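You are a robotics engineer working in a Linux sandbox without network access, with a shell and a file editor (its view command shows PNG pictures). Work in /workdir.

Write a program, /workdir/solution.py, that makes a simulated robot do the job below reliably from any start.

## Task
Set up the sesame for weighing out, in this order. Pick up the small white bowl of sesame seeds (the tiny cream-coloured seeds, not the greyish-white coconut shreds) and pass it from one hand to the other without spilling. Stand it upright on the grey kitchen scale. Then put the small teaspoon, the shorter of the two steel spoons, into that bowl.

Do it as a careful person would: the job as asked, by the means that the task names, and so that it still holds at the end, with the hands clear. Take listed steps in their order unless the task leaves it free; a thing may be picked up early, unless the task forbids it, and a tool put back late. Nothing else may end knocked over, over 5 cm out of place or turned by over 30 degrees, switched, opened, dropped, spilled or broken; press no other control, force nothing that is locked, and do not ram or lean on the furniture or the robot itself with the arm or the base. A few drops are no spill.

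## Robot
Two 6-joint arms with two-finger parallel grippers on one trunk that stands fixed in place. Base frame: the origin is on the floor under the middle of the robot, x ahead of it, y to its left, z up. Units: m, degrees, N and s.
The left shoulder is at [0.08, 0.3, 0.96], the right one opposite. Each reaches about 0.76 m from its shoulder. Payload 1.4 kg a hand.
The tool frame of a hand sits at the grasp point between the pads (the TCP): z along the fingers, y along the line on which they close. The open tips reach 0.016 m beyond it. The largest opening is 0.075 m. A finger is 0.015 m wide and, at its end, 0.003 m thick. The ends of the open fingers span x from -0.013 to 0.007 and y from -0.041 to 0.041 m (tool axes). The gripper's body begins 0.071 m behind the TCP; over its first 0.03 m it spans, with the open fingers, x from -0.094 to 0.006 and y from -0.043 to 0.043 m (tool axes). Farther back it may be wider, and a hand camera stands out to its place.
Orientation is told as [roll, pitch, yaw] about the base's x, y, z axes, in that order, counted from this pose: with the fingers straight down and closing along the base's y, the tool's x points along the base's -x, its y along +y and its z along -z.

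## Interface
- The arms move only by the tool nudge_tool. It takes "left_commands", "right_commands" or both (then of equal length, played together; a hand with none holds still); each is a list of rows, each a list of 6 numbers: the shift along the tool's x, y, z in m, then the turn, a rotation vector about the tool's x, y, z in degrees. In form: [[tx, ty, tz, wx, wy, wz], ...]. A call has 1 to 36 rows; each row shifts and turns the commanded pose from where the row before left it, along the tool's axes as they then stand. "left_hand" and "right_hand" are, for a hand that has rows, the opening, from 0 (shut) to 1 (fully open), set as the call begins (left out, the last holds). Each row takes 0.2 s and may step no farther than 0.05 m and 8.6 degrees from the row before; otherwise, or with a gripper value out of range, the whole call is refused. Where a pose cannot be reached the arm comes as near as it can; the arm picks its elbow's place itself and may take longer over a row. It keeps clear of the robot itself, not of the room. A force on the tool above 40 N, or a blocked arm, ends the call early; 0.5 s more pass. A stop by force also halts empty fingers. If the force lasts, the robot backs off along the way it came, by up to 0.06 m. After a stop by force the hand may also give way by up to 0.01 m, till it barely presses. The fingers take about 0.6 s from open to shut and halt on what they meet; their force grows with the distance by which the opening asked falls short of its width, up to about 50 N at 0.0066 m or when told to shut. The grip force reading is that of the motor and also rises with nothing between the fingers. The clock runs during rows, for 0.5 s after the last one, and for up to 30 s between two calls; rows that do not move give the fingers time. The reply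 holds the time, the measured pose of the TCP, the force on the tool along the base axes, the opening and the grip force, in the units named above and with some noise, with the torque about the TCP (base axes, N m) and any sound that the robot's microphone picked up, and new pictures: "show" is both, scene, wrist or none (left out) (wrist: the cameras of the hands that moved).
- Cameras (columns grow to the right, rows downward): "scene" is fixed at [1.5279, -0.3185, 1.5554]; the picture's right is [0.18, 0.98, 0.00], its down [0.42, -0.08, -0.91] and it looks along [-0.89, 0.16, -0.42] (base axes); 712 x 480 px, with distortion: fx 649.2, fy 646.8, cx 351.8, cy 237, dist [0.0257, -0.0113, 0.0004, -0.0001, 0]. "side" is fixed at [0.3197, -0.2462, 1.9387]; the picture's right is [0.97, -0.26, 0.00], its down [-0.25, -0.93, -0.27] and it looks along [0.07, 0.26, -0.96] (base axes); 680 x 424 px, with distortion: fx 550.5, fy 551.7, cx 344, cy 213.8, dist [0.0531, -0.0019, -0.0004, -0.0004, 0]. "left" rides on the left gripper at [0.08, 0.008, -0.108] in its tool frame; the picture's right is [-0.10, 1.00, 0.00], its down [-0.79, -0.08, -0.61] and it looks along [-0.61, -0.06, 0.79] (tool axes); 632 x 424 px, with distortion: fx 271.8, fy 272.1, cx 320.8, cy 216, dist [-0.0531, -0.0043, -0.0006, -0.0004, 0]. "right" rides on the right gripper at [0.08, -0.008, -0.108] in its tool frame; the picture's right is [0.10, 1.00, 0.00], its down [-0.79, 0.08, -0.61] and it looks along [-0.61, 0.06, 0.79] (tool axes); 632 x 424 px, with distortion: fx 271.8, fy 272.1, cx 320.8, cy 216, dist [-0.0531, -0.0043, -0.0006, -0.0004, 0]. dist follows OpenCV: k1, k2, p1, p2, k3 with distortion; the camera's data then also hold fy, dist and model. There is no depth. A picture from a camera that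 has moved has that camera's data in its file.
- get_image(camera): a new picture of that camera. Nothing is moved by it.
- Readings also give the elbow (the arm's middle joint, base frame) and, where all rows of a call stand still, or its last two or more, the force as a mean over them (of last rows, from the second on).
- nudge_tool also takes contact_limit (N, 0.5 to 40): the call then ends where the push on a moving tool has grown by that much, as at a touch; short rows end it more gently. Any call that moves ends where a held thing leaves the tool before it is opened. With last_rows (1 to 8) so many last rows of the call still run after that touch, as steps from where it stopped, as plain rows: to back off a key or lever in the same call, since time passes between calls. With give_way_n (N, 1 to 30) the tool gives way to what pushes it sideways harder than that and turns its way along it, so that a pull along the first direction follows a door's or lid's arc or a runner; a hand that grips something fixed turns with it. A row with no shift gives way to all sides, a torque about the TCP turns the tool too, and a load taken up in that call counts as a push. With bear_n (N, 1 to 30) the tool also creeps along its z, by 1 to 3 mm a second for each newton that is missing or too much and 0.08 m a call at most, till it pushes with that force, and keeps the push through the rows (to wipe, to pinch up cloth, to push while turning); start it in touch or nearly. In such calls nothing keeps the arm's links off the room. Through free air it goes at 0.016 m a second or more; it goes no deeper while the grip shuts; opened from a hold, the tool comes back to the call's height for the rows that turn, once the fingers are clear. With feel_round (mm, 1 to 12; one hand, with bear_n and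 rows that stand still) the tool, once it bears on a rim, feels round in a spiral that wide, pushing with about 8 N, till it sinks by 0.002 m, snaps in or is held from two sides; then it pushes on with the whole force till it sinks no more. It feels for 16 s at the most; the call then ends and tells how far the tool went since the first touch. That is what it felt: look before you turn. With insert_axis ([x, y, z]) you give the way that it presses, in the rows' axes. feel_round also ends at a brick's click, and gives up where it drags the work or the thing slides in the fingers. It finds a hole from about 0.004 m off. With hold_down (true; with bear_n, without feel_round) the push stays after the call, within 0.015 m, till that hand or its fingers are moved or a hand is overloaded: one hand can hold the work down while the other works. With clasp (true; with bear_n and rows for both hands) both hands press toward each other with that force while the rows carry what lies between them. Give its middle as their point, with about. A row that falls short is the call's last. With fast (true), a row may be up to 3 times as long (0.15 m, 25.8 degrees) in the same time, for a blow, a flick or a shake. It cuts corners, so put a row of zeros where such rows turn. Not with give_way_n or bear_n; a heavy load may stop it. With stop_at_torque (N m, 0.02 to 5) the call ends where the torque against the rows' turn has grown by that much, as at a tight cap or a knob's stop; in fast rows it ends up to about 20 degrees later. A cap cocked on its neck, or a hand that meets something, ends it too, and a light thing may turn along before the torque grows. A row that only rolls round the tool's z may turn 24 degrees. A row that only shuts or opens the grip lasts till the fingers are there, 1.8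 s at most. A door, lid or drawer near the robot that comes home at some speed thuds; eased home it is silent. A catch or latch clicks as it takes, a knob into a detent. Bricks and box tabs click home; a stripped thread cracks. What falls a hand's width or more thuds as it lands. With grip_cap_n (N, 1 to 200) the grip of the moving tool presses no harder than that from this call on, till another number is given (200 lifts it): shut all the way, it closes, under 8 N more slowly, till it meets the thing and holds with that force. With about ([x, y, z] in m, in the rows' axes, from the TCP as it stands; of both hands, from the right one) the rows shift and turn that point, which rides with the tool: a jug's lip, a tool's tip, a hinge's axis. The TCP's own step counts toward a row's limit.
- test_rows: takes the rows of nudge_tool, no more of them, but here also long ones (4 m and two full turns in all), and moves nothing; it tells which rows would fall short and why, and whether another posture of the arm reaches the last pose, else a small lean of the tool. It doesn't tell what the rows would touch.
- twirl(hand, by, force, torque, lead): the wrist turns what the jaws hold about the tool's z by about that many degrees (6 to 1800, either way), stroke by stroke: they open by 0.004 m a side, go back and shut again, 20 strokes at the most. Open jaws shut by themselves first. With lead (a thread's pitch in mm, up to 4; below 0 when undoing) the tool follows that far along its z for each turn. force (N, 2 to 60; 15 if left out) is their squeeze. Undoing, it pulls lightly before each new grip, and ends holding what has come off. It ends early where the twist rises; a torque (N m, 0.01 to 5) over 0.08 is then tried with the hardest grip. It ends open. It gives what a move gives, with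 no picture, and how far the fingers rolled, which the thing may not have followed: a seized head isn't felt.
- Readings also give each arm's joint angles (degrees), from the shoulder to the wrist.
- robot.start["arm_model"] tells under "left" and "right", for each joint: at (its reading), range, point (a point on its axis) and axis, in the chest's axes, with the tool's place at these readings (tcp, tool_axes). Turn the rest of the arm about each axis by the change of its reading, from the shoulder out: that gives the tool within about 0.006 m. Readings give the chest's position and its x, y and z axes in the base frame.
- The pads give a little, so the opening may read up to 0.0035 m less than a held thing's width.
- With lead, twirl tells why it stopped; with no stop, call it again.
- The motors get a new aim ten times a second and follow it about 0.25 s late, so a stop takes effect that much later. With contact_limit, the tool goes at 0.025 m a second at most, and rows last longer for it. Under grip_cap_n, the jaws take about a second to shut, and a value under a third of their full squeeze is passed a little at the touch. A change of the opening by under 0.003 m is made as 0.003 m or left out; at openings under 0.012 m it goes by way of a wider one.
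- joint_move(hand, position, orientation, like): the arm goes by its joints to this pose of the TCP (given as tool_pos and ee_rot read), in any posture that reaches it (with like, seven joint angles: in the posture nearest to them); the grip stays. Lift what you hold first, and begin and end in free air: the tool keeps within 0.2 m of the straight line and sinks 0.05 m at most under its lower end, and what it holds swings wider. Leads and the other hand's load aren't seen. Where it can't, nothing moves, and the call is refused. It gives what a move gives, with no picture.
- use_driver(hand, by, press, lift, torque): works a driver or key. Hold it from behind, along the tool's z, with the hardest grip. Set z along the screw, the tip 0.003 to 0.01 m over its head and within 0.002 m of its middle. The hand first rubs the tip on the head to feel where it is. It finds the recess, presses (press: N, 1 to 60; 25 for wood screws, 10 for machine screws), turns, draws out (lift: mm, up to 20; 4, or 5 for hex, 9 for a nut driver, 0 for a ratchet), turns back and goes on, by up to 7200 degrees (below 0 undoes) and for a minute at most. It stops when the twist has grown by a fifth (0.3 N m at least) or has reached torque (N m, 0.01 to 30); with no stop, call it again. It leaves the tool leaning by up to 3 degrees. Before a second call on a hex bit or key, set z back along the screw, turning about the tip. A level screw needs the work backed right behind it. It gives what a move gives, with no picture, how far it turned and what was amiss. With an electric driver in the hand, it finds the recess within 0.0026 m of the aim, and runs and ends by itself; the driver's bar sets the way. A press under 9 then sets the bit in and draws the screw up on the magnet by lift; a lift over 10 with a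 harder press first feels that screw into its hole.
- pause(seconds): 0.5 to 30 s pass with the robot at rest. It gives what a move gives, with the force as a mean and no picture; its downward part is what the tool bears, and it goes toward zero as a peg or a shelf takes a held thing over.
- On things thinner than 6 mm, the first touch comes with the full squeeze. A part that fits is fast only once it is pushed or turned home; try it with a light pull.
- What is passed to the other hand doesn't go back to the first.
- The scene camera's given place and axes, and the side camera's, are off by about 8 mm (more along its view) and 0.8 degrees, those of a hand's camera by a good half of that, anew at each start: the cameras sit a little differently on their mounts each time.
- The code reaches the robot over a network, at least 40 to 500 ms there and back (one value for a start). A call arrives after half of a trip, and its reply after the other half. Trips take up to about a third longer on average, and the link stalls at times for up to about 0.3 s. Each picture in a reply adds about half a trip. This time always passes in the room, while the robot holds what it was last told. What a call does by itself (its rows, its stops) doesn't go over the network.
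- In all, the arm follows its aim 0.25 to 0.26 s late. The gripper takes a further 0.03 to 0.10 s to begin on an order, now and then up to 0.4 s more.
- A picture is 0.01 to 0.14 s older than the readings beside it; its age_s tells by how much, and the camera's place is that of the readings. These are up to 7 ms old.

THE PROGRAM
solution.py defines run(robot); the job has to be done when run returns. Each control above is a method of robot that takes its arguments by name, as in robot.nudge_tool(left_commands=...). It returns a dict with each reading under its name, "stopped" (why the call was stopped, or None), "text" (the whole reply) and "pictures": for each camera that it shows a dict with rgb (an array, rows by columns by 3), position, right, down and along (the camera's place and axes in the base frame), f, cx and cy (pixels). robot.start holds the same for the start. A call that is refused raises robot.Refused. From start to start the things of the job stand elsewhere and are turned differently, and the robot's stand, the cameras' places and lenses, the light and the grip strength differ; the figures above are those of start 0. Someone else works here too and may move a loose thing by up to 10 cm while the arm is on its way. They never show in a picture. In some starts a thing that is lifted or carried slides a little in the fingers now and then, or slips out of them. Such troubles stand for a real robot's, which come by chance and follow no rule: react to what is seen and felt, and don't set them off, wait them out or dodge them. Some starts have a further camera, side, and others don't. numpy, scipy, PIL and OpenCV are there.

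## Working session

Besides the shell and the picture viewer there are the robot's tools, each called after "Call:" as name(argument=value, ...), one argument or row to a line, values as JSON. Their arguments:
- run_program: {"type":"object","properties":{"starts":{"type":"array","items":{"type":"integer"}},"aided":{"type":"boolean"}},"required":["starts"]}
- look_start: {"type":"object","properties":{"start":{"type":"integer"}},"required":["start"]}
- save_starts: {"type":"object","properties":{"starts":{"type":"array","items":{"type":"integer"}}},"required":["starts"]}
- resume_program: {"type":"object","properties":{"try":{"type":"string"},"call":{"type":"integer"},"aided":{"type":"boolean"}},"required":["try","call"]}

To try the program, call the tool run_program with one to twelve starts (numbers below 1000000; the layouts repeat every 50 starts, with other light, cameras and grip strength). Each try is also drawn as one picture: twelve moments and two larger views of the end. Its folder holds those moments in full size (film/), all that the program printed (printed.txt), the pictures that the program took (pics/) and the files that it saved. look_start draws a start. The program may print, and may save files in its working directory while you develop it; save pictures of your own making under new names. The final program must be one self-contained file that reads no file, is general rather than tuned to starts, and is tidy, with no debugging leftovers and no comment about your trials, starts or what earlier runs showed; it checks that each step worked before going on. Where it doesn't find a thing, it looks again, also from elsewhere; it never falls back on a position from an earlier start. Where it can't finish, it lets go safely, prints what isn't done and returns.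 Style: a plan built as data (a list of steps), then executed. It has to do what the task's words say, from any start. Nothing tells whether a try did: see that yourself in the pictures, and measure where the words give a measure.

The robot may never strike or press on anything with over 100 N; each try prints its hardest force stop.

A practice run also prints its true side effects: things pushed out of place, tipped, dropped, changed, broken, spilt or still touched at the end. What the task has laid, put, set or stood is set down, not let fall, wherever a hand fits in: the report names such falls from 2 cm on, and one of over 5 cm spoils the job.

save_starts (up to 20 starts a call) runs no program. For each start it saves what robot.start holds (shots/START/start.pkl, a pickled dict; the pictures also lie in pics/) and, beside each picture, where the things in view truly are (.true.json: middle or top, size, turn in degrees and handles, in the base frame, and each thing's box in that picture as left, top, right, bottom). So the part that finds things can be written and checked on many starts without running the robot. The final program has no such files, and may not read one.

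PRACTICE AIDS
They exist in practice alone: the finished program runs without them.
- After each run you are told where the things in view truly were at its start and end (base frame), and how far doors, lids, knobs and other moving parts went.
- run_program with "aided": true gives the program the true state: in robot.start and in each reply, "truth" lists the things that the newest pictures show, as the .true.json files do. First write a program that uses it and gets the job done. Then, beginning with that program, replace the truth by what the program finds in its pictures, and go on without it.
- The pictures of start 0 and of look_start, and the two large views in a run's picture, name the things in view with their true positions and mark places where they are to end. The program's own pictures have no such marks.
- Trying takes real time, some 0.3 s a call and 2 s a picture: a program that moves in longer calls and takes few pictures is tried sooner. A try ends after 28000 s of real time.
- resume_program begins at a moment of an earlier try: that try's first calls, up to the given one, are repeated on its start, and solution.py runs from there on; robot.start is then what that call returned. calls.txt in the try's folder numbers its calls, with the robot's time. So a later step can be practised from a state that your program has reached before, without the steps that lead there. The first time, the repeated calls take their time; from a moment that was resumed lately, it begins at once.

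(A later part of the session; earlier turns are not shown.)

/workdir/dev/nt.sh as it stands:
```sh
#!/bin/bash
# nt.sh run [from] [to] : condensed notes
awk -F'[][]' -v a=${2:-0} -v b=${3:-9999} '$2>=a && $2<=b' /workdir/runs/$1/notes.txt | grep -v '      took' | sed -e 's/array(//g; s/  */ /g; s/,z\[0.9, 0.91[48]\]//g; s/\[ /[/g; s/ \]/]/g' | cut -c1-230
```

View /workdir/runs/029_start82/film.png

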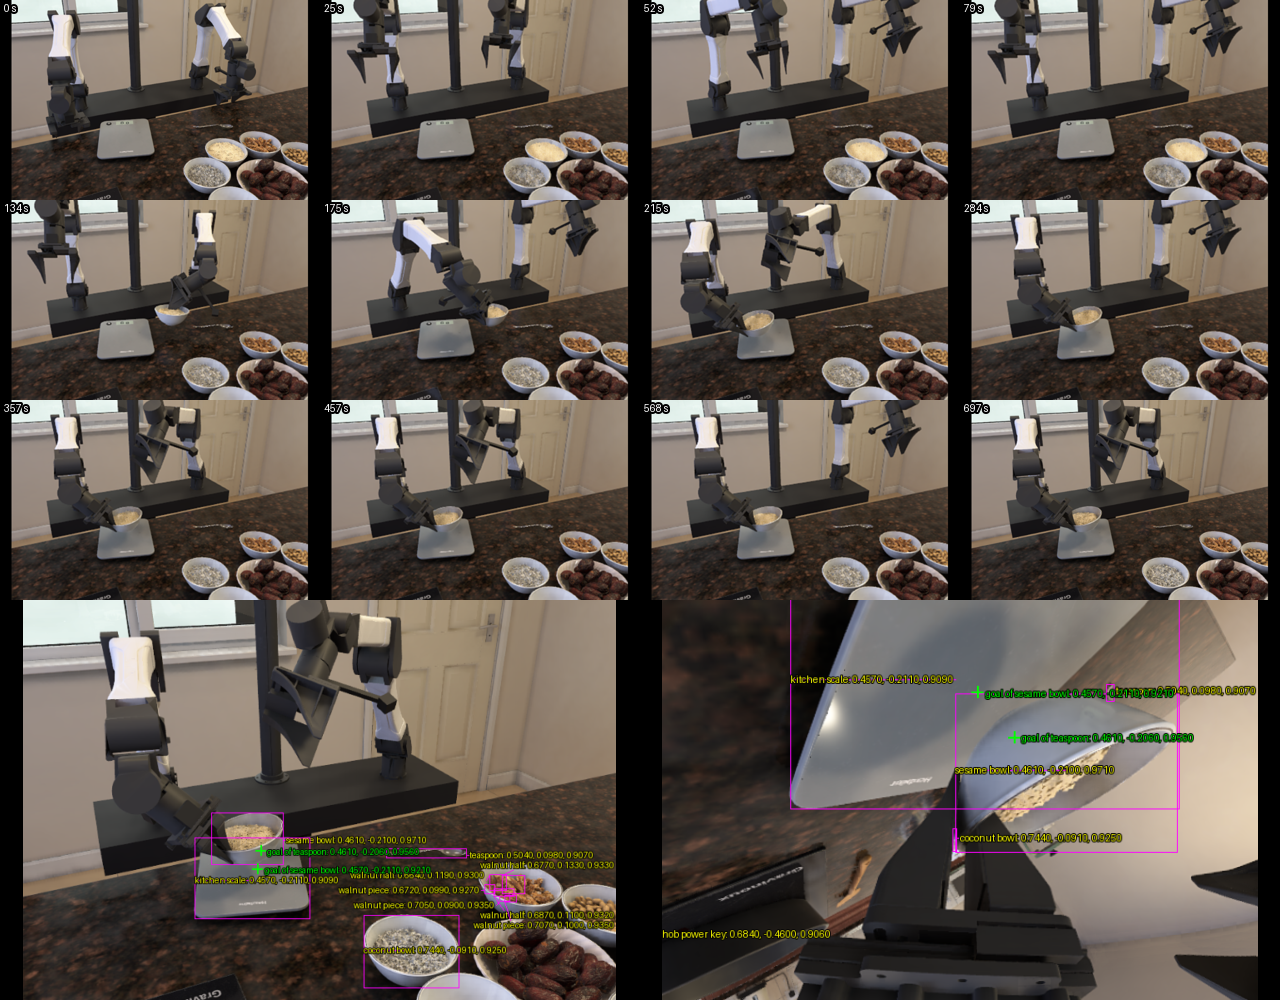

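```bash
cd /workdir && python - <<'EOF'
import cv2,numpy as np
ims=[cv2.imread(f'/workdir/runs/029_start82/pics/{n}_left.png') for n in ('093','102','112','119')]
for im,n in zip(ims,('093','102','112','119')): cv2.putText(im,n,(5,415),0,.8,(0,255,255),2)
cv2.imwrite('view/a.png',np.vstack([np.hstack(ims[:2]),np.hstack(ims[2:])]))
EOF
cat runs/029_start82/pics/093_left.json; grep -n -iE "image" runs/029_start82/calls.txt | sed -n 10,20p | cut -c1-120; dev/nt.sh 029_start102 127 150 | cut -c1-210; dev/nt.sh 029_start122 104 142 | grep -vE "glide|settle" | cut -c1-210
```

```text
{"position": [0.467, 0.0193, 1.1653], "right": [0.5944, -0.1001, 0.7979], "down": [-0.7874, -0.2733, 0.5523], "along": [0.1628, -0.9567, -0.2413], "f": 271.8, "cx": 320.8, "cy": 216.0, "fy": 272.1, "dist": [-0.0531, -0.0043, -0.0006, -0.0004, 0], "model": "radial", "age_s": 0.047}37:37 75.5 s get_image
41:41 105.2 s get_image
58:58 146.2 s get_image
72:72 190.8 s get_image
79:79 216.4 s get_image
88:88 244.6 s get_image
94:94 267.0 s get_image
102:102 293.1 s get_image
107:107 312.4 s get_image
115:115 338.1 s get_image
121:121 358.7 s get_image
[127] ===== put the teaspoon into the bowl t 331.6
[128] travel r p=[0.4549 -0.2961 1.0397] q=[-16 7 96 49 36 -54] F=[7.3, -4.3, 2.5] o=0.0067
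[130] look right True drift [0.5 0.6 -0.1] [0.5 -0. -0.1] bowl=[0.443, -0.335, 0.943],y-159.0,t0,z[0.918, 0.967] scale=[0.445, -0.339, 0.909],y179.0,t0 teaspoon=[0.458, -0.306, 1.021],y-132.0,t39,z[0.976, 1.066
[132] travel l p=[0.4385 -0.1957 1.1613] q=[47 29 67 11 54 -89] F=[-2.9, 4.2, -2.5] o=0.0747
[134] look left True drift [-0.1 3.2 -1.7] [1. 0. -0.] bowl=[0.443, -0.335, 0.943],y-159.0,t0,z[0.918, 0.967] scale=[0.445, -0.339, 0.909],y179.0,t0 teaspoon=[0.458, -0.306, 1.021],y-132.0,t39,z[0.976, 1.067]
[134] see_bowl True 0.96 [0.4296 -0.3363 0.9665] tilt [0. 0.]
[135] STOPPED stopped in row 10 (right hand): the held thing left the tool; the commanded pose is now the measured one
[135] glide TROUBLE the right arm was stopped: stopped in row 10 (right hand): the held thing left the tool; the commanded pose is now the measured one
[135] RAISED Trouble('the right arm was stopped: stopped in row 10 (right hand): the held thing left the tool; the commanded pose is now the measured one') 
[138] grip 0.0747 l p=[0.4388 -0.1922 1.1599] q=[47 29 67 11 54 -89] F=[0.4, -0.6, 0.3] o=0.0747
[139] grip 0.02 r p=[0.4563 -0.3003 0.9991] q=[-17 7 104 40 37 -56] F=[-1.3, 0.3, -0.8] o=0.0199
[140] ===== check the result and clear the hands t 366.5
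[142] travel l p=[0.3629 0.3847 1.1125] q=[-16 -1 76 76 90 0] F=[2.1, -0.1, 0.5] o=0.0747
[143] travel r p=[0.369 -0.3829 1.1133] q=[-15 0 75 76 90 0] F=[1.2, -0.8, -1.2] o=0.0199
[144] travel r p=[0.3781 -0.2794 1.0824] q=[30 2 94 75 132 -61] F=[0.4, -0.2, 2.2] o=0.075
[146] look right True drift [0.6 1.3 -0.2] [0.2 -0.1 -0.2] bowl=[0.443, -0.335, 0.943],y-159.0,t0,z[0.918, 0.967] scale=[0.445, -0.339, 0.909],y179.0,t0 teaspoon=[0.459, -0.309, 0.966],y-127.0,t21,z[0.944, 0.98
[146] note scale ([0.433, -0.339, 0.918]), 177)
[146] see_bowl True 0.99 [0.4309 -0.3363 0.9665] tilt [0. 0.]
[146] spoon_in_bowl 0.84
[147] travel r p=[0.3674 -0.3816 1.1149] q=[-15 0 75 76 90 0] F=[1.6, 0.1, 0.0] o=0.075
[106] grip 0.0 l p=[0.5476 0.1149 0.9183] q=[21 43 60 56 79 -60] F=[2.5, -2.0, 3.3] o=0.0024
[108] ===== put the teaspoon into the bowl t 254.6
[109] travel l p=[0.4712 0.0281 0.9678] q=[38 48 39 74 104 4] F=[-2.6, 2.5, -2.0] o=0.0019
[111] look left True drift [0.7 1.1 -1.5] [-0. 0.1 0.1] bowl=[0.49, -0.243, 0.943],y-169.0,t0,z[0.918, 0.967] scale=[0.49, -0.242, 0.909],y70.0,t0 teaspoon=[0.49, 0.028, 0.953],y-38.0,t76,z[0.934, 0.973]
[118] note spoon ([0.49 , 0.02 , 0.902]), -30)
[119] grip 0.022 l p=[0.4722 0.0285 0.923] q=[38 44 57 60 104 3] F=[-0.6, -0.3, -0.3] o=0.0221
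[120] RAISED Trouble("the bowl is out of this hand's reach") 
[123] grip 0.0221 l p=[0.472 0.0271 0.9783] q=[38 50 33 78 104 4] F=[1.5, -1.9, 2.0] o=0.0221
[124] grip 0.0278 r p=[0.3659 -0.381 1.1128] q=[-15 -1 76 76 90 1] F=[1.5, -0.3, 0.6] o=0.0278
[124] ===== pick up the teaspoon t 284.9
[125] travel l p=[0.3697 0.38 1.1132] q=[-14 0 75 76 90 0] F=[1.9, 0.4, 3.2] o=0.0221
[126] travel r p=[0.469 0.0295 0.9713] q=[42 44 47 67 115 71] F=[-3.0, -3.3, -0.7] o=0.0751
[128] look right True drift [1.1 -1.7 -2.1] [-0.2 0.2 -0.] bowl=[0.49, -0.243, 0.943],y-169.0,t0,z[0.918, 0.967] scale=[0.49, -0.242, 0.909],y70.0,t0 teaspoon=[0.49, 0.025, 0.907],y-51.0,t13,z[0.897, 0.918]
[128] note spoon ([0.4902, 0.015 , 0.9]), -52)
[128] see_spoon TROUBLE the teaspoon has moved
[128] RAISED Trouble('the teaspoon has moved') 
[131] grip 0.0221 l p=[0.3694 0.3802 1.1132] q=[-14 0 75 76 90 0] F=[1.3, -0.8, 0.9] o=0.0221
[131] ===== pick up the teaspoon t 302.6
[132] travel r p=[0.367 -0.3808 1.1148] q=[-15 0 75 76 90 0] F=[1.4, 0.8, 1.1] o=0.0751
[133] travel l p=[0.4767 0.0334 0.9685] q=[31 33 66 52 79 -19] F=[0.7, -0.1, 2.3] o=0.0748
[135] look left True drift [0.5 3. -0.9] [0.2 0.1 0.1] bowl=[0.49, -0.243, 0.943],y-169.0,t0,z[0.918, 0.967] scale=[0.49, -0.242, 0.909],y70.0,t0 teaspoon=[0.49, 0.025, 0.907],y-51.0,t13,z[0.897, 0.918]
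[135] note spoon ([0.4904, 0.0155, 0.9]), -52)
[135] see_spoon 0.7
[138] look left True drift [0.7 3.4 -1.] [0.2 0. 0.1] bowl=[0.49, -0.243, 0.943],y-169.0,t0,z[0.918, 0.967] scale=[0.49, -0.242, 0.909],y70.0,t0 teaspoon=[0.49, 0.025, 0.907],y-51.0,t13,z[0.897, 0.918]
[141] grip 0.0 l p=[0.4753 0.0328 0.9175] q=[31 33 78 40 79 -18] F=[-3.0, 3.3, 0.5] o=0.0062
```

View /workdir/view/a.png

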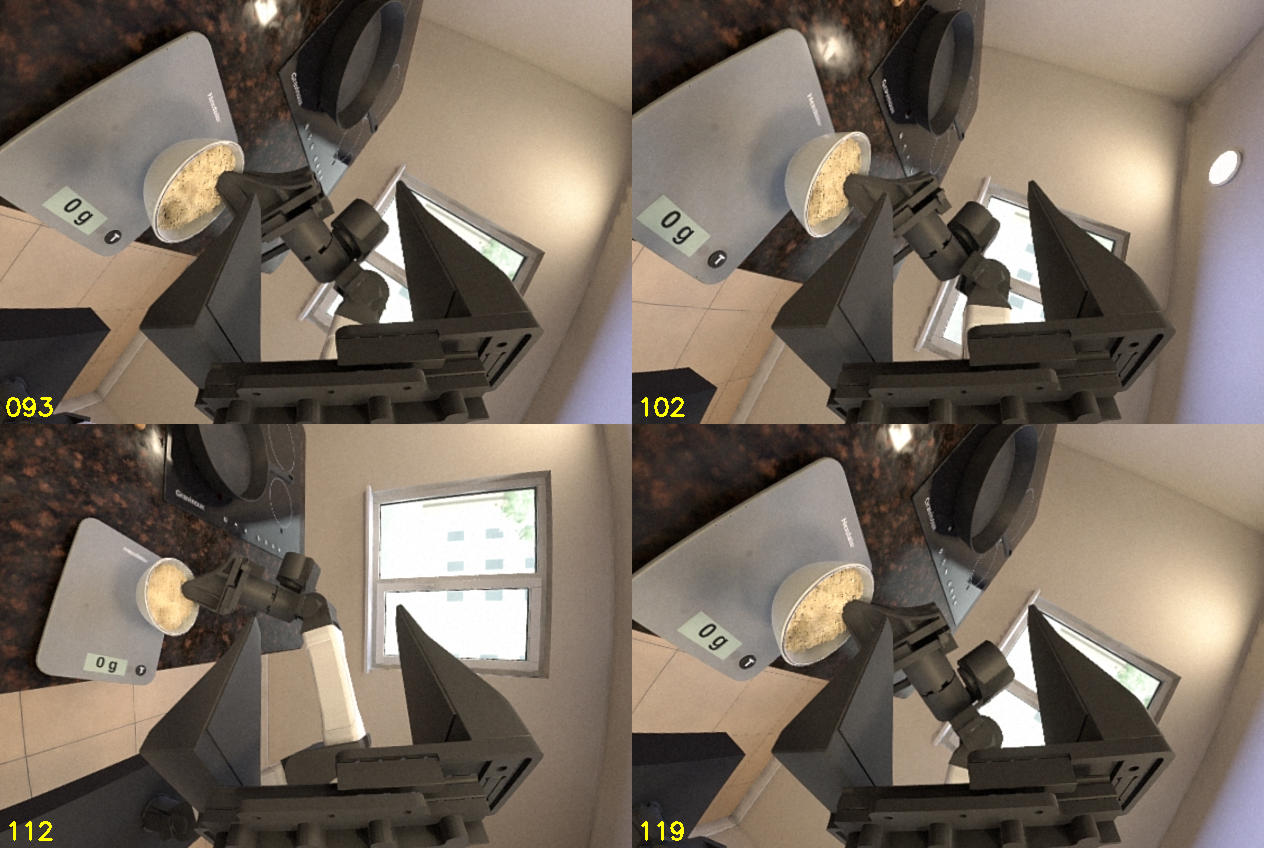

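```bash
cd /workdir; cat dev/src/60_job.py
```

```text
# ---------------------------------------------------------------- the job

AZIMUTHS, LEANS = np.arange(0, 360, 15), np.arange(0, 46, 15)             # rim grasps to plan with
FINE_AZIMUTHS, FINE_LEANS = np.arange(0, 360, 5), np.arange(0, 61, 5)


class Job:
    """What is known of the scene, and the steps of the job."""

    def __init__(self, robot):
        self.arms = [Arm(robot, name) for name in HANDS]
        self.map = CounterMap()
        self.lenses = {}
        self.other_bowls = []
        self.places = {"bowl": None, "scale": None, "spoon": None}   # where each was last seen
        self.known = set()                                          # those that are believed to be there
        self.bowl_hand = self.spoon_hand = None                     # the arms that hold them
        self.receiver = None                                        # the arm that the bowl was passed to
        self.spoon_confirmed = False                                # a search overruled a close view with glare
        self.mapped = self.spoon_in = self.checked = False

    @property
    def standing(self):
        """Whether the bowl, after its passing, stands on the scale."""
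        if self.receiver is None or self.bowl_hand is not None or not {"bowl", "scale"} <= self.known:
            return False
        return scale_block(self.places["scale"]).outside(self.places["bowl"][:3, 3]) < -0.045

    def other(self, arm):
        return self.arms[arm is self.arms[0]]

    def note(self, thing, frame):
        if frame is not None:
            self.places[thing] = frame
            self.known.add(thing)

    def miss(self, *things):
        self.known.difference_update(things)
        raise Trouble(f"the {things[0]} is not where it was")

    # ------------------------------------------------------------ keeping clear

    def blocks(self, ignore):
        shapes = {"bowl": bowl_block, "scale": scale_block, "spoon": spoon_block}
        ignore = {ignore, self.bowl_hand and "bowl", self.spoon_hand and "spoon"}
        blocks = [shapes[name](at) for name, at in self.places.items() if at is not None and name not in ignore]
        return blocks + [bowl_block(rim) for rim in self.other_bowls] + [BACK_OF_COUNTER]

    def gap(self, arm, joints, opening, ignore=None, other=True):
        """The least gap between the arm and anything else. The fingers may touch the thing to ignore."""
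        middles, radii = arm_balls(arm, joints, opening)
        gaps = np.min([block.distance(middles) for block in self.blocks(ignore)], axis=0) - radii
        aloft = slice(2 * len(FINGER_END_BALLS), len(radii) - len(arm.cargo)) if ignore == "spoon" else slice(None)
        gaps[..., aloft] = np.minimum(gaps, middles[..., 2] - COUNTER - radii)[..., aloft]
        if other:
            mate = self.other(arm)
            others = arm_balls(mate, mate.joints, mate.opening, cargo=ignore != "bowl")
            gaps = np.minimum(gaps, ball_gaps(middles, radii, *others))
        return gaps.min(axis=-1)

    def way(self, arm, joints, width):
        """A path to a posture that keeps clear of everything; None if there is none."""
        ends = np.array([arm.joints, joints])
        lifts = [arm.raised(ends, 0.04), arm.raised(ends, 0.09)]
        vias = POSTURES[np.argsort(length(POSTURES[:, None] - ends).sum(axis=1))[:3000:10]]
        vias = vias[self.gap(arm, vias, width) > 0.06][:30]
        ways = [[]] + [way for start, end in lifts for way in ([start], [end], [start, end])]
        ways += [[lifts[0][0], via, lifts[0][1]] for via in [*vias, PARK]]
        paths = [np.vstack([np.linspace(a, b, 20) for a, b in zip([ends[0], *way], [*way, joints])]) for way in ways]
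        gaps = np.array([self.gap(arm, path, width).min() for path in paths])
        wanted = min(0.025, self.gap(arm, ends, width).min() - 0.003)
        return paths[np.argmax(gaps >= min(wanted, gaps.max()))] if gaps.max() >= min(wanted, 0.01) else None

    def travel(self, arm, joints, opening=None):
        path = self.way(arm, joints, max(arm.opening, opening or 0))
        if path is None:
            raise Trouble(f"the {arm.name} arm finds no free way")
        if np.abs(joints - arm.joints).max() > 0.3:
            arm.drift = np.zeros(6)
        arm.play(path, 0.2 if arm.held is None else 0.12, opening)

    def park(self, *arms):
        """Take these arms back to their sides, first the one that is less hemmed in."""
        arms = [arm for arm in arms if np.abs(arm.joints - PARK).max() > 0.1]
        for arm in sorted(arms, key=lambda arm: self.way(arm, PARK, arm.opening) is None):
            self.travel(arm, PARK)

    # ------------------------------------------------------------ looking

    def look(self, arm):
        """A picture located on the map; it also tells where the hand really is."""
        view, mate = arm.snap(), self.other(arm)
        view.hide(*arm_balls(mate, mate.joints, mate.opening, cargo=False))
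        if self.map.locate(view):
            arm.drift = difference(view.pose @ inverse(arm.eye), arm.chain.forward(arm.joints))
        return view

    def watch(self, arms, middle, radius, used=()):
        """Take a free hand to a good view of a disc, away from the views used before, and look."""
        x, y = combos(*[np.linspace(-radius, radius, 7)] * 2)
        points = middle + np.column_stack([x, y, 0 * x])[np.hypot(x, y) < 1.1 * radius]
        options = []
        for arm in arms:
            lens, mate = self.lenses[arm], self.other(arm)
            cameras = arm.chain.forward(POSTURES) @ arm.eye
            seen = lens.shows(lens.project(points, cameras))
            scores = seen.mean(axis=1) - 150 * lens.detail(points, cameras).mean(axis=1)
            scores -= 0.03 * np.abs(POSTURES - arm.joints).max(axis=1) + (cameras[:, 2, 3] < COUNTER + 0.2)
            for view in used:
                scores -= 0.5 * (length(cameras[:, :3, 3] - view.pose[:3, 3]) < 0.1)
            top = best_of(scores, 1500)
            gaps = self.gap(arm, POSTURES[top], MAX_OPENING)
            scores[top] += 2 * np.minimum(gaps, 0.08)
            top = top[gaps > 0.035][:300]
            rays = cameras[top, None, None, :3, 3] - points[:, None]
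            sights = points[:, None] + rays * np.linspace(0, 1, 8)[:, None]
            hidden = (ball_gaps(sights, 0, *arm_balls(mate, mate.joints, mate.opening, cargo=False)) < 0).any(axis=-1)
            options += [(score, arm, POSTURES[index])
                        for index, score in zip(top, scores[top] - (hidden & seen[top]).mean(axis=1))]
        for _, arm, joints in sorted(options, key=lambda option: -option[0])[:150:6]:
            if self.way(arm, joints, MAX_OPENING) is not None:
                self.travel(arm, joints, MAX_OPENING)
                return self.look(arm)
        raise Trouble("there is no free place to look from")

    def search(self, thing, finder):
        """Look for a thing from more and more places, first round where it was last seen."""
        free = [arm for arm in self.arms if arm.held is None]
        middles = [np.array([0.52, y, COUNTER]) for y in (0.0, 0.25, -0.25)]
        if self.places[thing] is not None:
            middles = [self.places[thing][:3, 3]] * 3 + middles
        views = []
        for middle in middles:
            self.park(*free)
            views.append(self.watch(free, middle, 0.16, views))
            self.note(thing, finder(views))
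            if thing in self.known:
                return
        raise Trouble(f"the {thing} is not to be seen")

    def sesame_in(self, views):
        """The rim of the sesame bowl, on the counter or on the scale; None if it isn't seen."""
        middles = find_bowls(views, RIM_ON_COUNTER)
        if self.places["scale"] is not None:
            top = scale_block(self.places["scale"])
            middles = [middle for middle in middles if top.outside(middle) > 0]
            middles += [middle for middle in find_bowls(views, RIM_ON_SCALE) if top.outside(middle) < 0]
        shares = [creaminess(views, middle) for middle in middles]
        if max(shares, default=0) < 0.55:
            return None
        sesame = middles.pop(int(np.argmax(shares)))
        if not self.mapped:
            self.other_bowls = [level(middle, 0.0) for middle in middles]
        return level(sesame, 0.0)

    def see_bowl(self, view):
        """Refine the bowl's pose, standing or held, from a view."""
        holder = self.bowl_hand
        if holder is None:
            rim, share = fit_rim(view, self.places["bowl"], PLAY_STANDING)
            rim[2, 3] = self.places["bowl"][2, 3]
        else:
            self.check_hold(holder)
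            guess = holder.pose @ holder.held
            rim, share = fit_rim(view, guess, play_in_hand(holder.pose, guess))
        if share < 0.7:
            return False
        self.places["bowl"] = rim
        if holder is not None:
            holder.held = inverse(holder.pose) @ rim
        return True

    def see_scale(self, view):
        """Refine the scale's pose from a view, or find where in it the scale has gone."""
        scale = find_scale([view], SCALE_STILL)
        if scale is not None and length(scale[:3, 3] - self.places["scale"][:3, 3]) > 0.01:
            scale = find_scale([view])
        if scale is None:
            self.miss("scale")
        self.note("scale", scale)

    def see_spoon(self, view):
        """Refine the teaspoon's pose from a close view; it must lie where it was."""
        spoon, score = refit_spoon(view, self.places["spoon"])
        better = find_spoon([view], max(SPOON_FOUND, score + 0.1))
        if better is not None:
            self.note("spoon", better)
            raise Trouble("the teaspoon has moved")
        if score < SPOON_STILL and not self.spoon_confirmed:
            self.miss("spoon")
        self.note("spoon", spoon)
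        return spoon

    def check_hold(self, arm):
        if not arm.still_gripping():
            raise Trouble(f"the {arm.name} hand holds nothing")

    # ------------------------------------------------------------ steps: the scene

    def survey(self):
        views = []
        for arm in self.arms:
            arm.rise(max(0.0, COUNTER + 0.115 - arm.pose[2, 3]), MAX_OPENING)
            arm.play(PARK)
        for arm in self.arms:
            own = []
            for joints in SURVEY:
                arm.play(joints)
                own.append(arm.snap())
            arm.play(PARK)
            find_fingers(arm, own)
            self.lenses[arm] = own[0]
            views += own
        views = self.map.build(views)
        self.note("scale", find_scale(views))
        self.note("bowl", self.sesame_in(views))
        self.note("spoon", find_spoon(views))
        self.mapped = True

    def seek_bowl(self):
        self.search("bowl", self.sesame_in)

    def seek_scale(self):
        self.search("scale", find_scale)

    def seek_spoon(self):
        last = self.places["spoon"]
        self.search("spoon", lambda views: find_spoon(views[-1:]))
        self.spoon_confirmed = last is not None and length(last[:3, 3] - self.places["spoon"][:3, 3]) < 0.015

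    # ------------------------------------------------------------ steps: the bowl

    def rate_pinches(self, arm, rim, azimuths, leans):
        """Rim grasps, how good each is, and the joints at them and above them."""
        azimuth, lean, flip = combos(np.radians(azimuths), np.radians(leans), [-1, 1])
        grasps = rim_grasps(azimuth, lean, flip)
        joints, room = arm.reach(rim @ grasps)
        above, room_above = arm.solve(rim @ off_rim(grasps), joints)
        scores = comfort(np.minimum(room, room_above), self.gap(arm, joints, PINCH_OPENING, "bowl", other=False))
        return grasps, scores - 0.2 * np.abs(lean - 0.2), joints, above

    def pinch_bowl(self, arm, grasp):
        """From above the grasp, go down astride the wall and shut the fingers."""
        rim = self.places["bowl"]
        arm.glide(rim @ off_rim(grasp, 0.042), rim @ grasp, speed=0.05)
        arm.settle(rim @ grasp, 0.002)
        arm.grip(0.0)
        arm.held, arm.cargo = inverse(grasp), BOWL_BALLS
        if not arm.gripping or arm.opening < BOWL_WALL:
            self.leave_bowl(arm)
            return False
        arm.load = placed(arm.held, -0.025 * UP[None])[0]
        return True

    def leave_bowl(self, arm):
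        """Open, and draw out slowly and steeply, so that no seeds are carried over the rim."""
        grasp = inverse(arm.held)
        arm.forget_thing()
        arm.play(arm.joints, opening=PINCH_OPENING)
        arm.grip(PINCH_OPENING)
        arm.glide(arm.pose @ inverse(grasp) @ off_rim(grasp, 0.053, 15.0), speed=0.03)

    def over_scale(self):
        return level(self.places["scale"][:3, 3] + BOWL_HEIGHT * UP, 0.0)

    def pick_bowl(self):
        """Lift the bowl with the hand that suits; if the other could not place it, first bring it nearer."""
        self.set_spoon_aside()
        options = []
        for arm in self.arms if self.receiver is None else [self.receiver]:
            grasps, scores, _, above = self.rate_pinches(arm, self.places["bowl"], FINE_AZIMUTHS, FINE_LEANS)
            placer = self.receiver or self.other(arm)
            placing = max(-1, self.rate_pinches(placer, self.over_scale(), AZIMUTHS, LEANS)[1].max())
            options += [(scores[i] + placing, placing > 0.1, arm, grasps[i], above[i]) for i in best_of(scores, 1)]
        if not options:
            self.receiver = None
            raise Trouble("the bowl is out of reach")
        _, suits, arm, grasp, above = max(options, key=lambda option: option[0])
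        self.park(self.other(arm))
        self.travel(arm, above, PINCH_OPENING)
        for _ in range(2):
            if not self.see_bowl(self.look(arm)):
                self.miss("bowl")
            hover = self.places["bowl"] @ off_rim(grasp)
            if length(hover[:3, 3] - arm.pose[:3, 3]) < 0.008:
                break
            arm.glide(hover)
        if not self.pinch_bowl(arm, grasp):
            self.miss("bowl")
        self.bowl_hand = arm
        rim = self.places["bowl"]
        lift = (RIM_CARRIED - rim[2, 3]) / np.cos(np.radians(WALL_LEAN))
        self.carry(arm, self.tipped(arm, ((rim @ off_rim(grasp, lift) @ arm.held)[:2, 3], yaw_of(rim))), speed=0.05)
        self.check_hold(arm)
        if not suits and self.receiver is None:
            self.set_bowl_aside()

    def tipped(self, arm, *stops):
        """Joints that take the bowl to each spot and turn, tipped toward the hand as far as the arm can."""
        tips = np.linspace(BOWL_TIP, 0, 3)
        paths = (arm.line(*(carrying(arm.held, *stop, tip=tip) for stop in stops)) for tip in tips)
        return next((path for path in paths if path is not None), None)

    def carry_way(self, arm, spot, yaw):
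        """Joints that take the bowl from where it is to a spot; None if there is no free way."""
        rim = arm.pose @ arm.held
< truncated lines 308-338 >
...joints = self.rate_carries(giver, spot)
            grasps, take_scores, take_joints, above = self.rate_pinches(taker, rim, AZIMUTHS, LEANS)
            take_scores += 0.5 * np.tile(placing, len(AZIMUTHS))
            gives, takes = best_of(give_scores, 16), best_of(take_scores, 60)
            middles, radii = arm_balls(giver, give_joints[gives, None], PINCH_OPENING, cargo=False)
            apart = np.minimum(*(ball_gaps(middles, radii, *arm_balls(taker, joints[takes], PINCH_OPENING)).min(axis=-1)
                                 for joints in (take_joints, above)))
            flat = min(abs(block.outside(rim[:3, 3])) for block in self.blocks("bowl"))
            scores = give_scores[gives, None] + take_scores[takes] + 2 * min(flat, 0.05)
            scores += np.where(apart > 0.012, 8 * np.minimum(apart, 0.05), -np.inf)
            for index in best_of(scores.ravel(), 4):
                give, take = gives[index // len(takes)], takes[index % len(takes)]
                grasp = level(np.zeros(3), -yaws[give]) @ grasps[take]
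                options.append((scores.flat[index], spot, yaws[give], grasp, above[take]))
        for _, spot, yaw, grasp, above in sorted(options, key=lambda option: -option[0]):
            if self.carry_way(giver, spot, yaw) is not None:
                return spot, yaw, grasp, above
        raise Trouble("there is no place to pass the bowl")

    def pass_bowl(self):
        giver, taker = self.bowl_hand, self.other(self.bowl_hand)
        self.park(taker)
        spot, yaw, grasp, above = self.plan_passing()
        self.carry(giver, self.carry_way(giver, spot, yaw))
        self.hold_level(giver, spot, yaw)
        self.travel(taker, above, PINCH_OPENING)
        for _ in range(4):
            if not self.see_bowl(self.look(taker)):
                self.see_bowl(self.watch([taker], (giver.pose @ giver.held)[:3, 3], 0.07))
                raise Trouble("the held bowl cannot be made out")
            rim = self.places["bowl"]
            if tilt_of(rim) > 4 or abs(rim[2, 3] - RIM_CARRIED) > 0.008:
                self.hold_level(giver, spot, yaw)
            elif length((rim @ off_rim(grasp))[:3, 3] - taker.pose[:3, 3]) > 0.008:
                taker.glide(rim @ off_rim(grasp))
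            else:
                break
        else:
            raise Trouble("the bowl does not keep still")
        if not self.pinch_bowl(taker, grasp):
            raise Trouble("the second hand missed the bowl")
        taker.play(taker.joints)
        self.bowl_hand = self.receiver = taker
        self.leave_bowl(giver)
        if not taker.still_gripping():
            self.receiver = None
            raise Trouble("the bowl slipped as it was passed")

    def stand_bowl(self):
        watcher = self.other(self.bowl_hand)
        for _ in range(4):
            self.park(watcher)
            middle = self.places["scale"][:3, 3]
            place = self.carry_to_best([middle, *(middle + 0.025 * heading(np.arange(8) * np.pi / 4))])
            if place is None:
                self.receiver = None
                self.set_bowl_aside()
                raise Trouble("the scale is out of this hand's reach")
            view = self.watch([watcher], middle + 0.02 * UP, 0.13)
            self.see_bowl(view)
            self.see_scale(view)
            if length(self.places["scale"][:3, 3] - middle) < 0.015:
                break
        else:
            raise Trouble("the scale does not stay put")
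        self.put_bowl_down(*place, RIM_ON_SCALE)
        if not self.see_bowl(self.look(watcher)) or not self.standing:
            self.miss("bowl", "scale")

    def carry_to_best(self, spots):
        """Carry the bowl, turned as suits the arm, to the first of the spots that it can get to, if any."""
        arm = self.bowl_hand
        for spot in np.array(spots)[:, :2]:
            yaws, scores, _ = self.rate_carries(arm, spot)
            for yaw in yaws[best_of(scores, 12)]:
                path = self.carry_way(arm, spot, yaw)
                if path is not None:
                    self.carry(arm, path)
                    return spot, yaw
        return None

    def put_bowl_down(self, spot, yaw, height):
        """Lower the bowl, let what is under it take its weight, and let go."""
        arm = self.bowl_hand
        self.hold_level(arm, spot, yaw, height + 0.008)
        goal = carrying(arm.held, spot, yaw, height - 0.001)
        arm.glide(goal, speed=0.03)
        arm.load = None
        arm.glide(goal, speed=0.02)
        self.bowl_hand = None
        self.note("bowl", level([*spot, height], yaw))
        self.leave_bowl(arm)

    def free_spots(self, thing, room):
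        """Places on the bare counter, those that both hands reach best first."""
        spots = np.column_stack(combos(np.arange(0.49, 0.62, 0.02), np.arange(-0.3, 0.31, 0.02), [COUNTER]))
        spots = spots[np.min([block.outside(spots) for block in self.blocks(thing)], axis=0) > room]
        return spots[np.argsort(length(spots[:, :2] - [0.4, 0]))]

    def set_bowl_aside(self):
        if self.bowl_hand is not None:
            self.park(self.other(self.bowl_hand))
            place = self.carry_to_best(self.free_spots("bowl", BOWL_RADIUS + 0.01)[:60:3])
            if place is None:
                raise Trouble("there is no free place for the bowl")
            self.put_bowl_down(*place, RIM_ON_COUNTER)

    # ------------------------------------------------------------ steps: the teaspoon

    def rate_goals(self, arm, goals, ignore, opening=PINCH_OPENING):
        """How good it is to come down to each of these tool poses, and the joints above them."""
        joints, room = arm.reach(goals.reshape(-1, 4, 4))
        above, room_above = arm.solve(shifted(goals.reshape(-1, 4, 4), HOVER * UP), joints)
        scores = comfort(np.minimum(room, room_above), self.gap(arm, joints, opening, ignore, other=False))
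        return scores.reshape(goals.shape[:-2]), above.reshape(goals.shape[:-2] + (6,))

    def rate_rests(self, arm, grasps):
        """For each grasp on the spoon and each way to lay it in the bowl: how good, and the joints above."""
        yaw, roll = combos(np.radians(np.arange(0, 360, 20)), np.radians([-45, -30, -15, 0, 15, 30, 45]))
        rests = spoon_rests(yaw, roll)
        scores, above = self.rate_goals(arm, self.places["bowl"] @ rests @ grasps[:, None], "bowl")
        return rests, scores - 0.35 * np.abs(roll), above

    def plan_spoon_grasp(self, alongs, asides, wide, opening):
        """The best hand, grasp and joints above it, if possible for a hand that also reaches the bowl; else None."""
        spoon = self.places["spoon"]
        pitch, roll, flip, along, aside = combos(np.radians(np.arange(-40, 41, 10)), np.radians(np.arange(-24, 25, 12)),
                                                 [-1, 1], alongs, asides)
        grasps = spoon_grasps(pitch, roll, flip, along, aside)
        hovers = shifted(grasps, HOVER * UP + np.outer(flip < 0, [0.04, 0, 0]))
        options = []
        for arm in self.arms:
            joints, room = arm.reach(spoon @ grasps)
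            above, room_above = arm.solve(spoon @ hovers, joints)
            room = np.min([room, room_above, arm.solve(spoon @ shifted(grasps, 0.025 * UP), joints)[1]], axis=0)
            gaps = [self.gap(arm, *at, "spoon", other=False) for at in ((joints, opening), (above, wide))]
            scores = comfort(room, np.minimum(*gaps))
            scores -= 0.15 * np.abs(pitch - 0.2 * flip) + 38 * np.abs(roll) ** 3 + 3 * np.abs(aside)
            good = best_of(scores, 40)
            if len(good):
                scores[good] += np.maximum(self.rate_rests(arm, grasps[good])[1].max(axis=1), -2)
                options += [(scores[i], arm, grasps[i], above[i], aside[i]) for i in good[best_of(scores[good], 1)]]
        return max(options, key=lambda option: option[0])[1:] if options else None

    def pick_spoon(self):
        """Take the teaspoon by its handle; where it lies hemmed in, at another place and with the fingers closer."""
        for alongs, asides, wide, opening in SPOON_PINCHES:
            plan = self.plan_spoon_grasp(alongs, asides, wide, opening)
            if plan is not None:
                break
        else:
            raise Trouble("the teaspoon is out of reach")
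        arm, grasp, above, aside = plan
        self.park(self.other(arm))
        self.travel(arm, above, wide)
        spoon = self.see_spoon(self.look(arm))
        arm.glide(shifted(spoon @ grasp, 0.02 * UP), opening=opening)
        self.look(arm)
        arm.glide(shifted(spoon @ grasp, 0.012 * UP), spoon @ grasp, speed=0.04)
        arm.settle(spoon @ grasp)
        arm.grip(0.0, SPOON_SQUEEZE)
        if not arm.gripping:
            self.miss("spoon")
        arm.held, arm.cargo, self.spoon_hand = inverse(shifted(grasp, [0, -aside, 0])), SPOON_BALLS, arm
        arm.rise(HOVER)
        self.check_hold(arm)

    def lay_spoon(self):
        arm = self.spoon_hand
        watcher, grasp = self.other(arm), inverse(arm.held)
        self.park(watcher)
        rests, (scores,), (above,) = self.rate_rests(arm, grasp[None])
        choice = best_of(scores - 0.03 * np.abs(above - arm.joints).max(axis=1), 1)
        if not len(choice):
            self.set_spoon_aside()
            raise Trouble("the bowl is out of this hand's reach")
        self.travel(arm, above[choice[0]])
        self.look(arm)
        if not self.see_bowl(self.watch([watcher], self.places["bowl"][:3, 3], 0.08)):
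            self.miss("bowl", "scale")
        rest = self.places["bowl"] @ rests[choice[0]]
        self.put_spoon_down(rest)
        self.spoon_in = True
        self.note("spoon", level(placed(rest, np.array([[-0.025, 0, 0.005]]))[0], yaw_of(rest)))

    def put_spoon_down(self, rest):
        arm = self.spoon_hand
        goal = rest @ inverse(arm.held)
        arm.glide(shifted(goal, 0.04 * UP), shifted(goal, 0.008 * UP), speed=0.05)
        arm.settle(shifted(goal, 0.006 * UP), 0.002)
        arm.glide(goal, speed=0.02)
        self.check_hold(arm)
        arm.forget_thing()
        self.spoon_hand = None
        self.note("spoon", rest)
        arm.grip(0.022)
        arm.rise(0.06)

    def set_spoon_aside(self):
        """Lay the held teaspoon on the counter, where both hands reach it."""
        arm = self.spoon_hand
        if arm is None:
            return
        self.park(self.other(arm))
        spots = self.free_spots("spoon", 0.03)[:120:2]
        index, yaw = combos(np.arange(len(spots)), np.radians(np.arange(0, 360, 30)))
        rests = level(spots[index] + 0.002 * UP, yaw)
        goals = rests @ inverse(arm.held)
        scores, above = self.rate_goals(arm, goals, "spoon")
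        scores += np.maximum(self.rate_goals(self.other(arm), goals, "spoon")[0], -1)
        if not np.isfinite(scores).any():
            raise Trouble("there is no free place for the teaspoon")
        self.travel(arm, above[scores.argmax()])
        self.look(arm)
        self.put_spoon_down(rests[scores.argmax()])

    def finish(self):
        """With the hands away, see that the bowl is on the scale and the teaspoon in the bowl."""
        views = []
        for _ in range(3):
            self.park(*self.arms)
            view = self.watch(self.arms, self.places["bowl"][:3, 3], 0.13, views)
            views.append(view)
            self.see_scale(view)
            if not self.see_bowl(view) or not self.standing:
                self.miss("bowl", "scale")
            if spoon_in_bowl(view, self.places["bowl"]) > SPOON_IN_BOWL:
                self.park(view.arm)
                self.checked = True
                return
        self.spoon_in = False
        self.miss("spoon")

    # ------------------------------------------------------------ when something goes wrong

    def recover(self):
        """Take note of what has slipped away, and bring the empty hands, open, up into free air."""
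        empty = [arm for arm in self.arms if not arm.still_gripping() or arm not in (self.bowl_hand, self.spoon_hand)]
        for arm in empty:
            self.lose_thing(arm)
        for arm in empty:
            with suppress(Trouble):
                arm.grip(max(arm.opening, SPOON_OPENING))
            if self.mapped and self.gap(arm, arm.joints, arm.opening) < 0.02:
                arm.rise(HOVER)

    def lose_thing(self, arm):
        last = None if arm.held is None else arm.pose @ arm.held
        if arm is self.bowl_hand:
            self.places["bowl"], self.bowl_hand = level([*last[:2, 3], RIM_ON_COUNTER], 0.0), None
            self.known.discard("bowl")
        if arm is self.spoon_hand:
            self.places["spoon"], self.spoon_hand = level([*last[:2, 3], COUNTER], yaw_of(last)), None
            self.spoon_in = bowl_block(self.places["bowl"]).outside(last[:3, 3]) < 0  # the last step checks this
            if not self.spoon_in:
                self.known.discard("spoon")
        arm.forget_thing()

    def clear_hands(self):
        self.park(*self.arms)


@dataclass
class Step:
    words: str
    act: callable
    done: callable


PLAN = [
    Step("map the counter", Job.survey, lambda job: job.mapped),
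    Step("find the scale", Job.seek_scale, lambda job: "scale" in job.known),
    Step("find the sesame bowl", Job.seek_bowl, lambda job: "bowl" in job.known),
    Step("pick up the bowl", Job.pick_bowl, lambda job: job.bowl_hand is not None or job.standing),
    Step("pass the bowl to the other hand", Job.pass_bowl, lambda job: job.receiver is not None),
    Step("stand the bowl on the scale", Job.stand_bowl, lambda job: job.standing),
    Step("find the teaspoon", Job.seek_spoon, lambda job: "spoon" in job.known),
    Step("pick up the teaspoon", Job.pick_spoon, lambda job: job.spoon_hand is not None or job.spoon_in),
    Step("put the teaspoon into the bowl", Job.lay_spoon, lambda job: job.spoon_in),
    Step("check the result and clear the hands", Job.finish, lambda job: job.checked),
]
GIVING_UP = [Job.set_bowl_aside, Job.set_spoon_aside, Job.clear_hands]
MOST_TROUBLES = 10


def run(robot):
    """Always do the first step of the plan that is not done, so that a mishap leads back to the right step."""
    job, troubles, faults = Job(robot), 0, (Trouble, robot.Refused, ValueError)
    for _ in range(4 * len(PLAN)):
        step = next((step for step in PLAN if not step.done(job)), None)
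        if step is None:
            print("Done: the sesame bowl stands on the scale with the teaspoon in it.")
            return
        try:
            step.act(job)
        except faults as trouble:
            print(f"Could not {step.words}: {trouble}.")
            troubles += 1
            with suppress(*faults):
                job.recover()
            if troubles > MOST_TROUBLES:
                break
    for act in GIVING_UP:
        with suppress(*faults):
            act(job)
    print("Not done: " + "; ".join(step.words for step in PLAN if not step.done(job)) + ".")
```

```bash
cd /workdir; cat dev/mk2.sh; cat dev/ed.py; cat dev/dbg.py 2>/dev/null | head -80; wc -l dev/src/*.py
```

```text
#!/bin/bash
cd /workdir/dev; cat src/*.py "$@" > ../solution.py; if grep -nE '^\s*while ' ../solution.py; then echo "WHILE LOOP!"; fi
def sub(f,a,b):
    p='/workdir/dev/src/'+f; s=open(p).read(); assert s.count(a)==1,(f,a,s.count(a)); open(p,'w').write(s.replace(a,b))
def between(f,a,b,new):
    p='/workdir/dev/src/'+f; s=open(p).read(); i=s.index(a); j=s.index(b,i) if b else len(s); open(p,'w').write(s[:i]+new+s[j:])
J='60_job.py'


import traceback,faulthandler,sys,pickle,time
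faulthandler.dump_traceback_later(2400,exit=True,file=sys.__stderr__)
np.set_printoptions(precision=4,suppress=True,linewidth=200)
TIMELINE=False; LOG=[]; NOTES=[]; CALLS=[0]
def say(*a): NOTES.append(f'[{CALLS[0]}] '+' '.join(str(x) for x in a))
class Spy:
    def __init__(s,robot): s.robot=robot; s.start=robot.start; s.Refused=robot.Refused; s.truth={}; s.t=0; s.note(s.start,'start',{})
    def note(s,r,name,a):
        LOG.append(dict(tag=name,r=r,args=a)); CALLS[0]=len(LOG)-1; s.t=r.get('time_s',s.t)
        s.fresh={t['name']:t for t in r.get('truth',[]) or []} if r.get('pictures') else {}
        s.truth.update(s.fresh)
        if r.get('stopped'): print('STOPPED',CALLS[0],r['stopped']); say('STOPPED',r['stopped'])
        if 'sound' in r.get('text','') or 'heard' in r.get('text',''): say('TEXT',[l for l in r['text'].splitlines() if 'sound' in l or 'heard' in l])
        return r
    def nudge_tool(s,**a):
        if TIMELINE and JOB and JOB[0].mapped and not JOB[0].standing and (JOB[0].bowl_hand or a.get('left_hand')==0 or a.get('right_hand')==0):
            r=s.note(s.robot.nudge_tool(**a,show='wrist'),'nudge',a); say('   truth',things(s)[:60]); return r
        return s.note(s.robot.nudge_tool(**a),'nudge',a)
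    def get_image(s,**a): return s.note(s.robot.get_image(**a),'image',a)
    def pause(s,**a): return s.note(s.robot.pause(**a),'pause',a)
def state(a): return f'{a.name[0]} p={a.pose[:3,3]} q={np.round(np.degrees(a.joints)).astype(int)} F={a.reply[a.name+"_contact_force"]} o={a.opening}'
def things(spy):
    return ' '.join(f"{k.split()[-1]}={t['centre']},y{t.get('yaw')},t{t.get('tilt')},z{t.get('foot_top_z')}" for k,t in spy.fresh.items() if k in('sesame bowl','teaspoon','kitchen scale'))
def wrap(cls,name,after):
    f=getattr(cls,name)
    def g(s,*a,**k):
        try: r=f(s,*a,**k)
        except Trouble as t: say(name,'TROUBLE',t); raise
        after(s,r,*a,**k); return r
    setattr(cls,name,g)
def err(a,goal): d=difference(goal,a.pose); return f'err={np.round(d[:3]*1e3,1)} {np.round(np.degrees(d[3:]),1)}'
wrap(Arm,'settle',lambda s,r,goal,*a:say('settle',state(s),err(s,goal)))
wrap(Arm,'glide',lambda s,r,*g,**k:say('glide',state(s),err(s,g[-1])))
wrap(Arm,'grip',lambda s,r,o,*a:say('grip',o,state(s)))
wrap(Job,'travel',lambda s,r,a,*x:say('travel',state(a)))
wrap(Job,'look',lambda s,v,a:say('look',a.name,LAST.get('locate'),'drift',np.round(a.drift[:3]*1e3,1),np.round(np.degrees(a.drift[3:]),1),things(a.robot)))
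wrap(Job,'see_bowl',lambda s,r,v:say('see_bowl',r,LAST.get('share'),s.places['bowl'][:3,3],'tilt',np.round(np.degrees(s.places['bowl'][:2,2]),1)))
wrap(Job,'note',lambda s,r,n,f:say('note',n,None if f is None else (f[:3,3],round(np.degrees(yaw_of(f))))))
wrap(Job,'pick_spoon',lambda s,r:say('spoon grasp z',inverse(s.spoon_hand.held)[:3,2]))
LAST={}
wrap(CounterMap,'locate',lambda s,r,v:LAST.update(locate=r))
_fr=fit_rim
def fit_rim(*a):
    r=_fr(*a); LAST['share']=round(float(r[1]),2); return r
wrap(Job,'see_spoon',lambda s,r,v:say('see_spoon',round(float(refit_spoon(v,r)[1]),2)))
_sib=spoon_in_bowl
def spoon_in_bowl(v,r):
    x=_sib(v,r); say('spoon_in_bowl',round(float(x),2)); return x
def staged(step):
    act=step.act
    def g(job):
        JOB[:]=[job]; say('=====',step.words,'t',job.arms[0].robot.t); t=time.time()
        try: act(job)
        except Exception as e: say('RAISED',repr(e),traceback.format_exc().splitlines()[-6:-1] if not isinstance(e,Trouble) else ''); raise
        say('      took',round(time.time()-t,1))
    step.act=g
JOB=[]
for step in PLAN: staged(step)
plain_run=run
def run(robot):
    try: plain_run(Spy(robot))
    finally:
        open('notes.txt','w').write('\n'.join(NOTES)+'\n'); pickle.dump(LOG,open('log.pkl','wb'))
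        if JOB: pickle.dump({a.name:(a.offsets,a.eye) for a in JOB[0].arms}|{'map':(JOB[0].map.pattern,JOB[0].map.known)},open('cal.pkl','wb'))
  136 dev/src/00_head.py
  224 dev/src/10_arm.py
  115 dev/src/20_view.py
  139 dev/src/30_map.py
  124 dev/src/40_find.py
  114 dev/src/45_find2.py
  137 dev/src/50_plan.py
  642 dev/src/60_job.py
 1631 total
```

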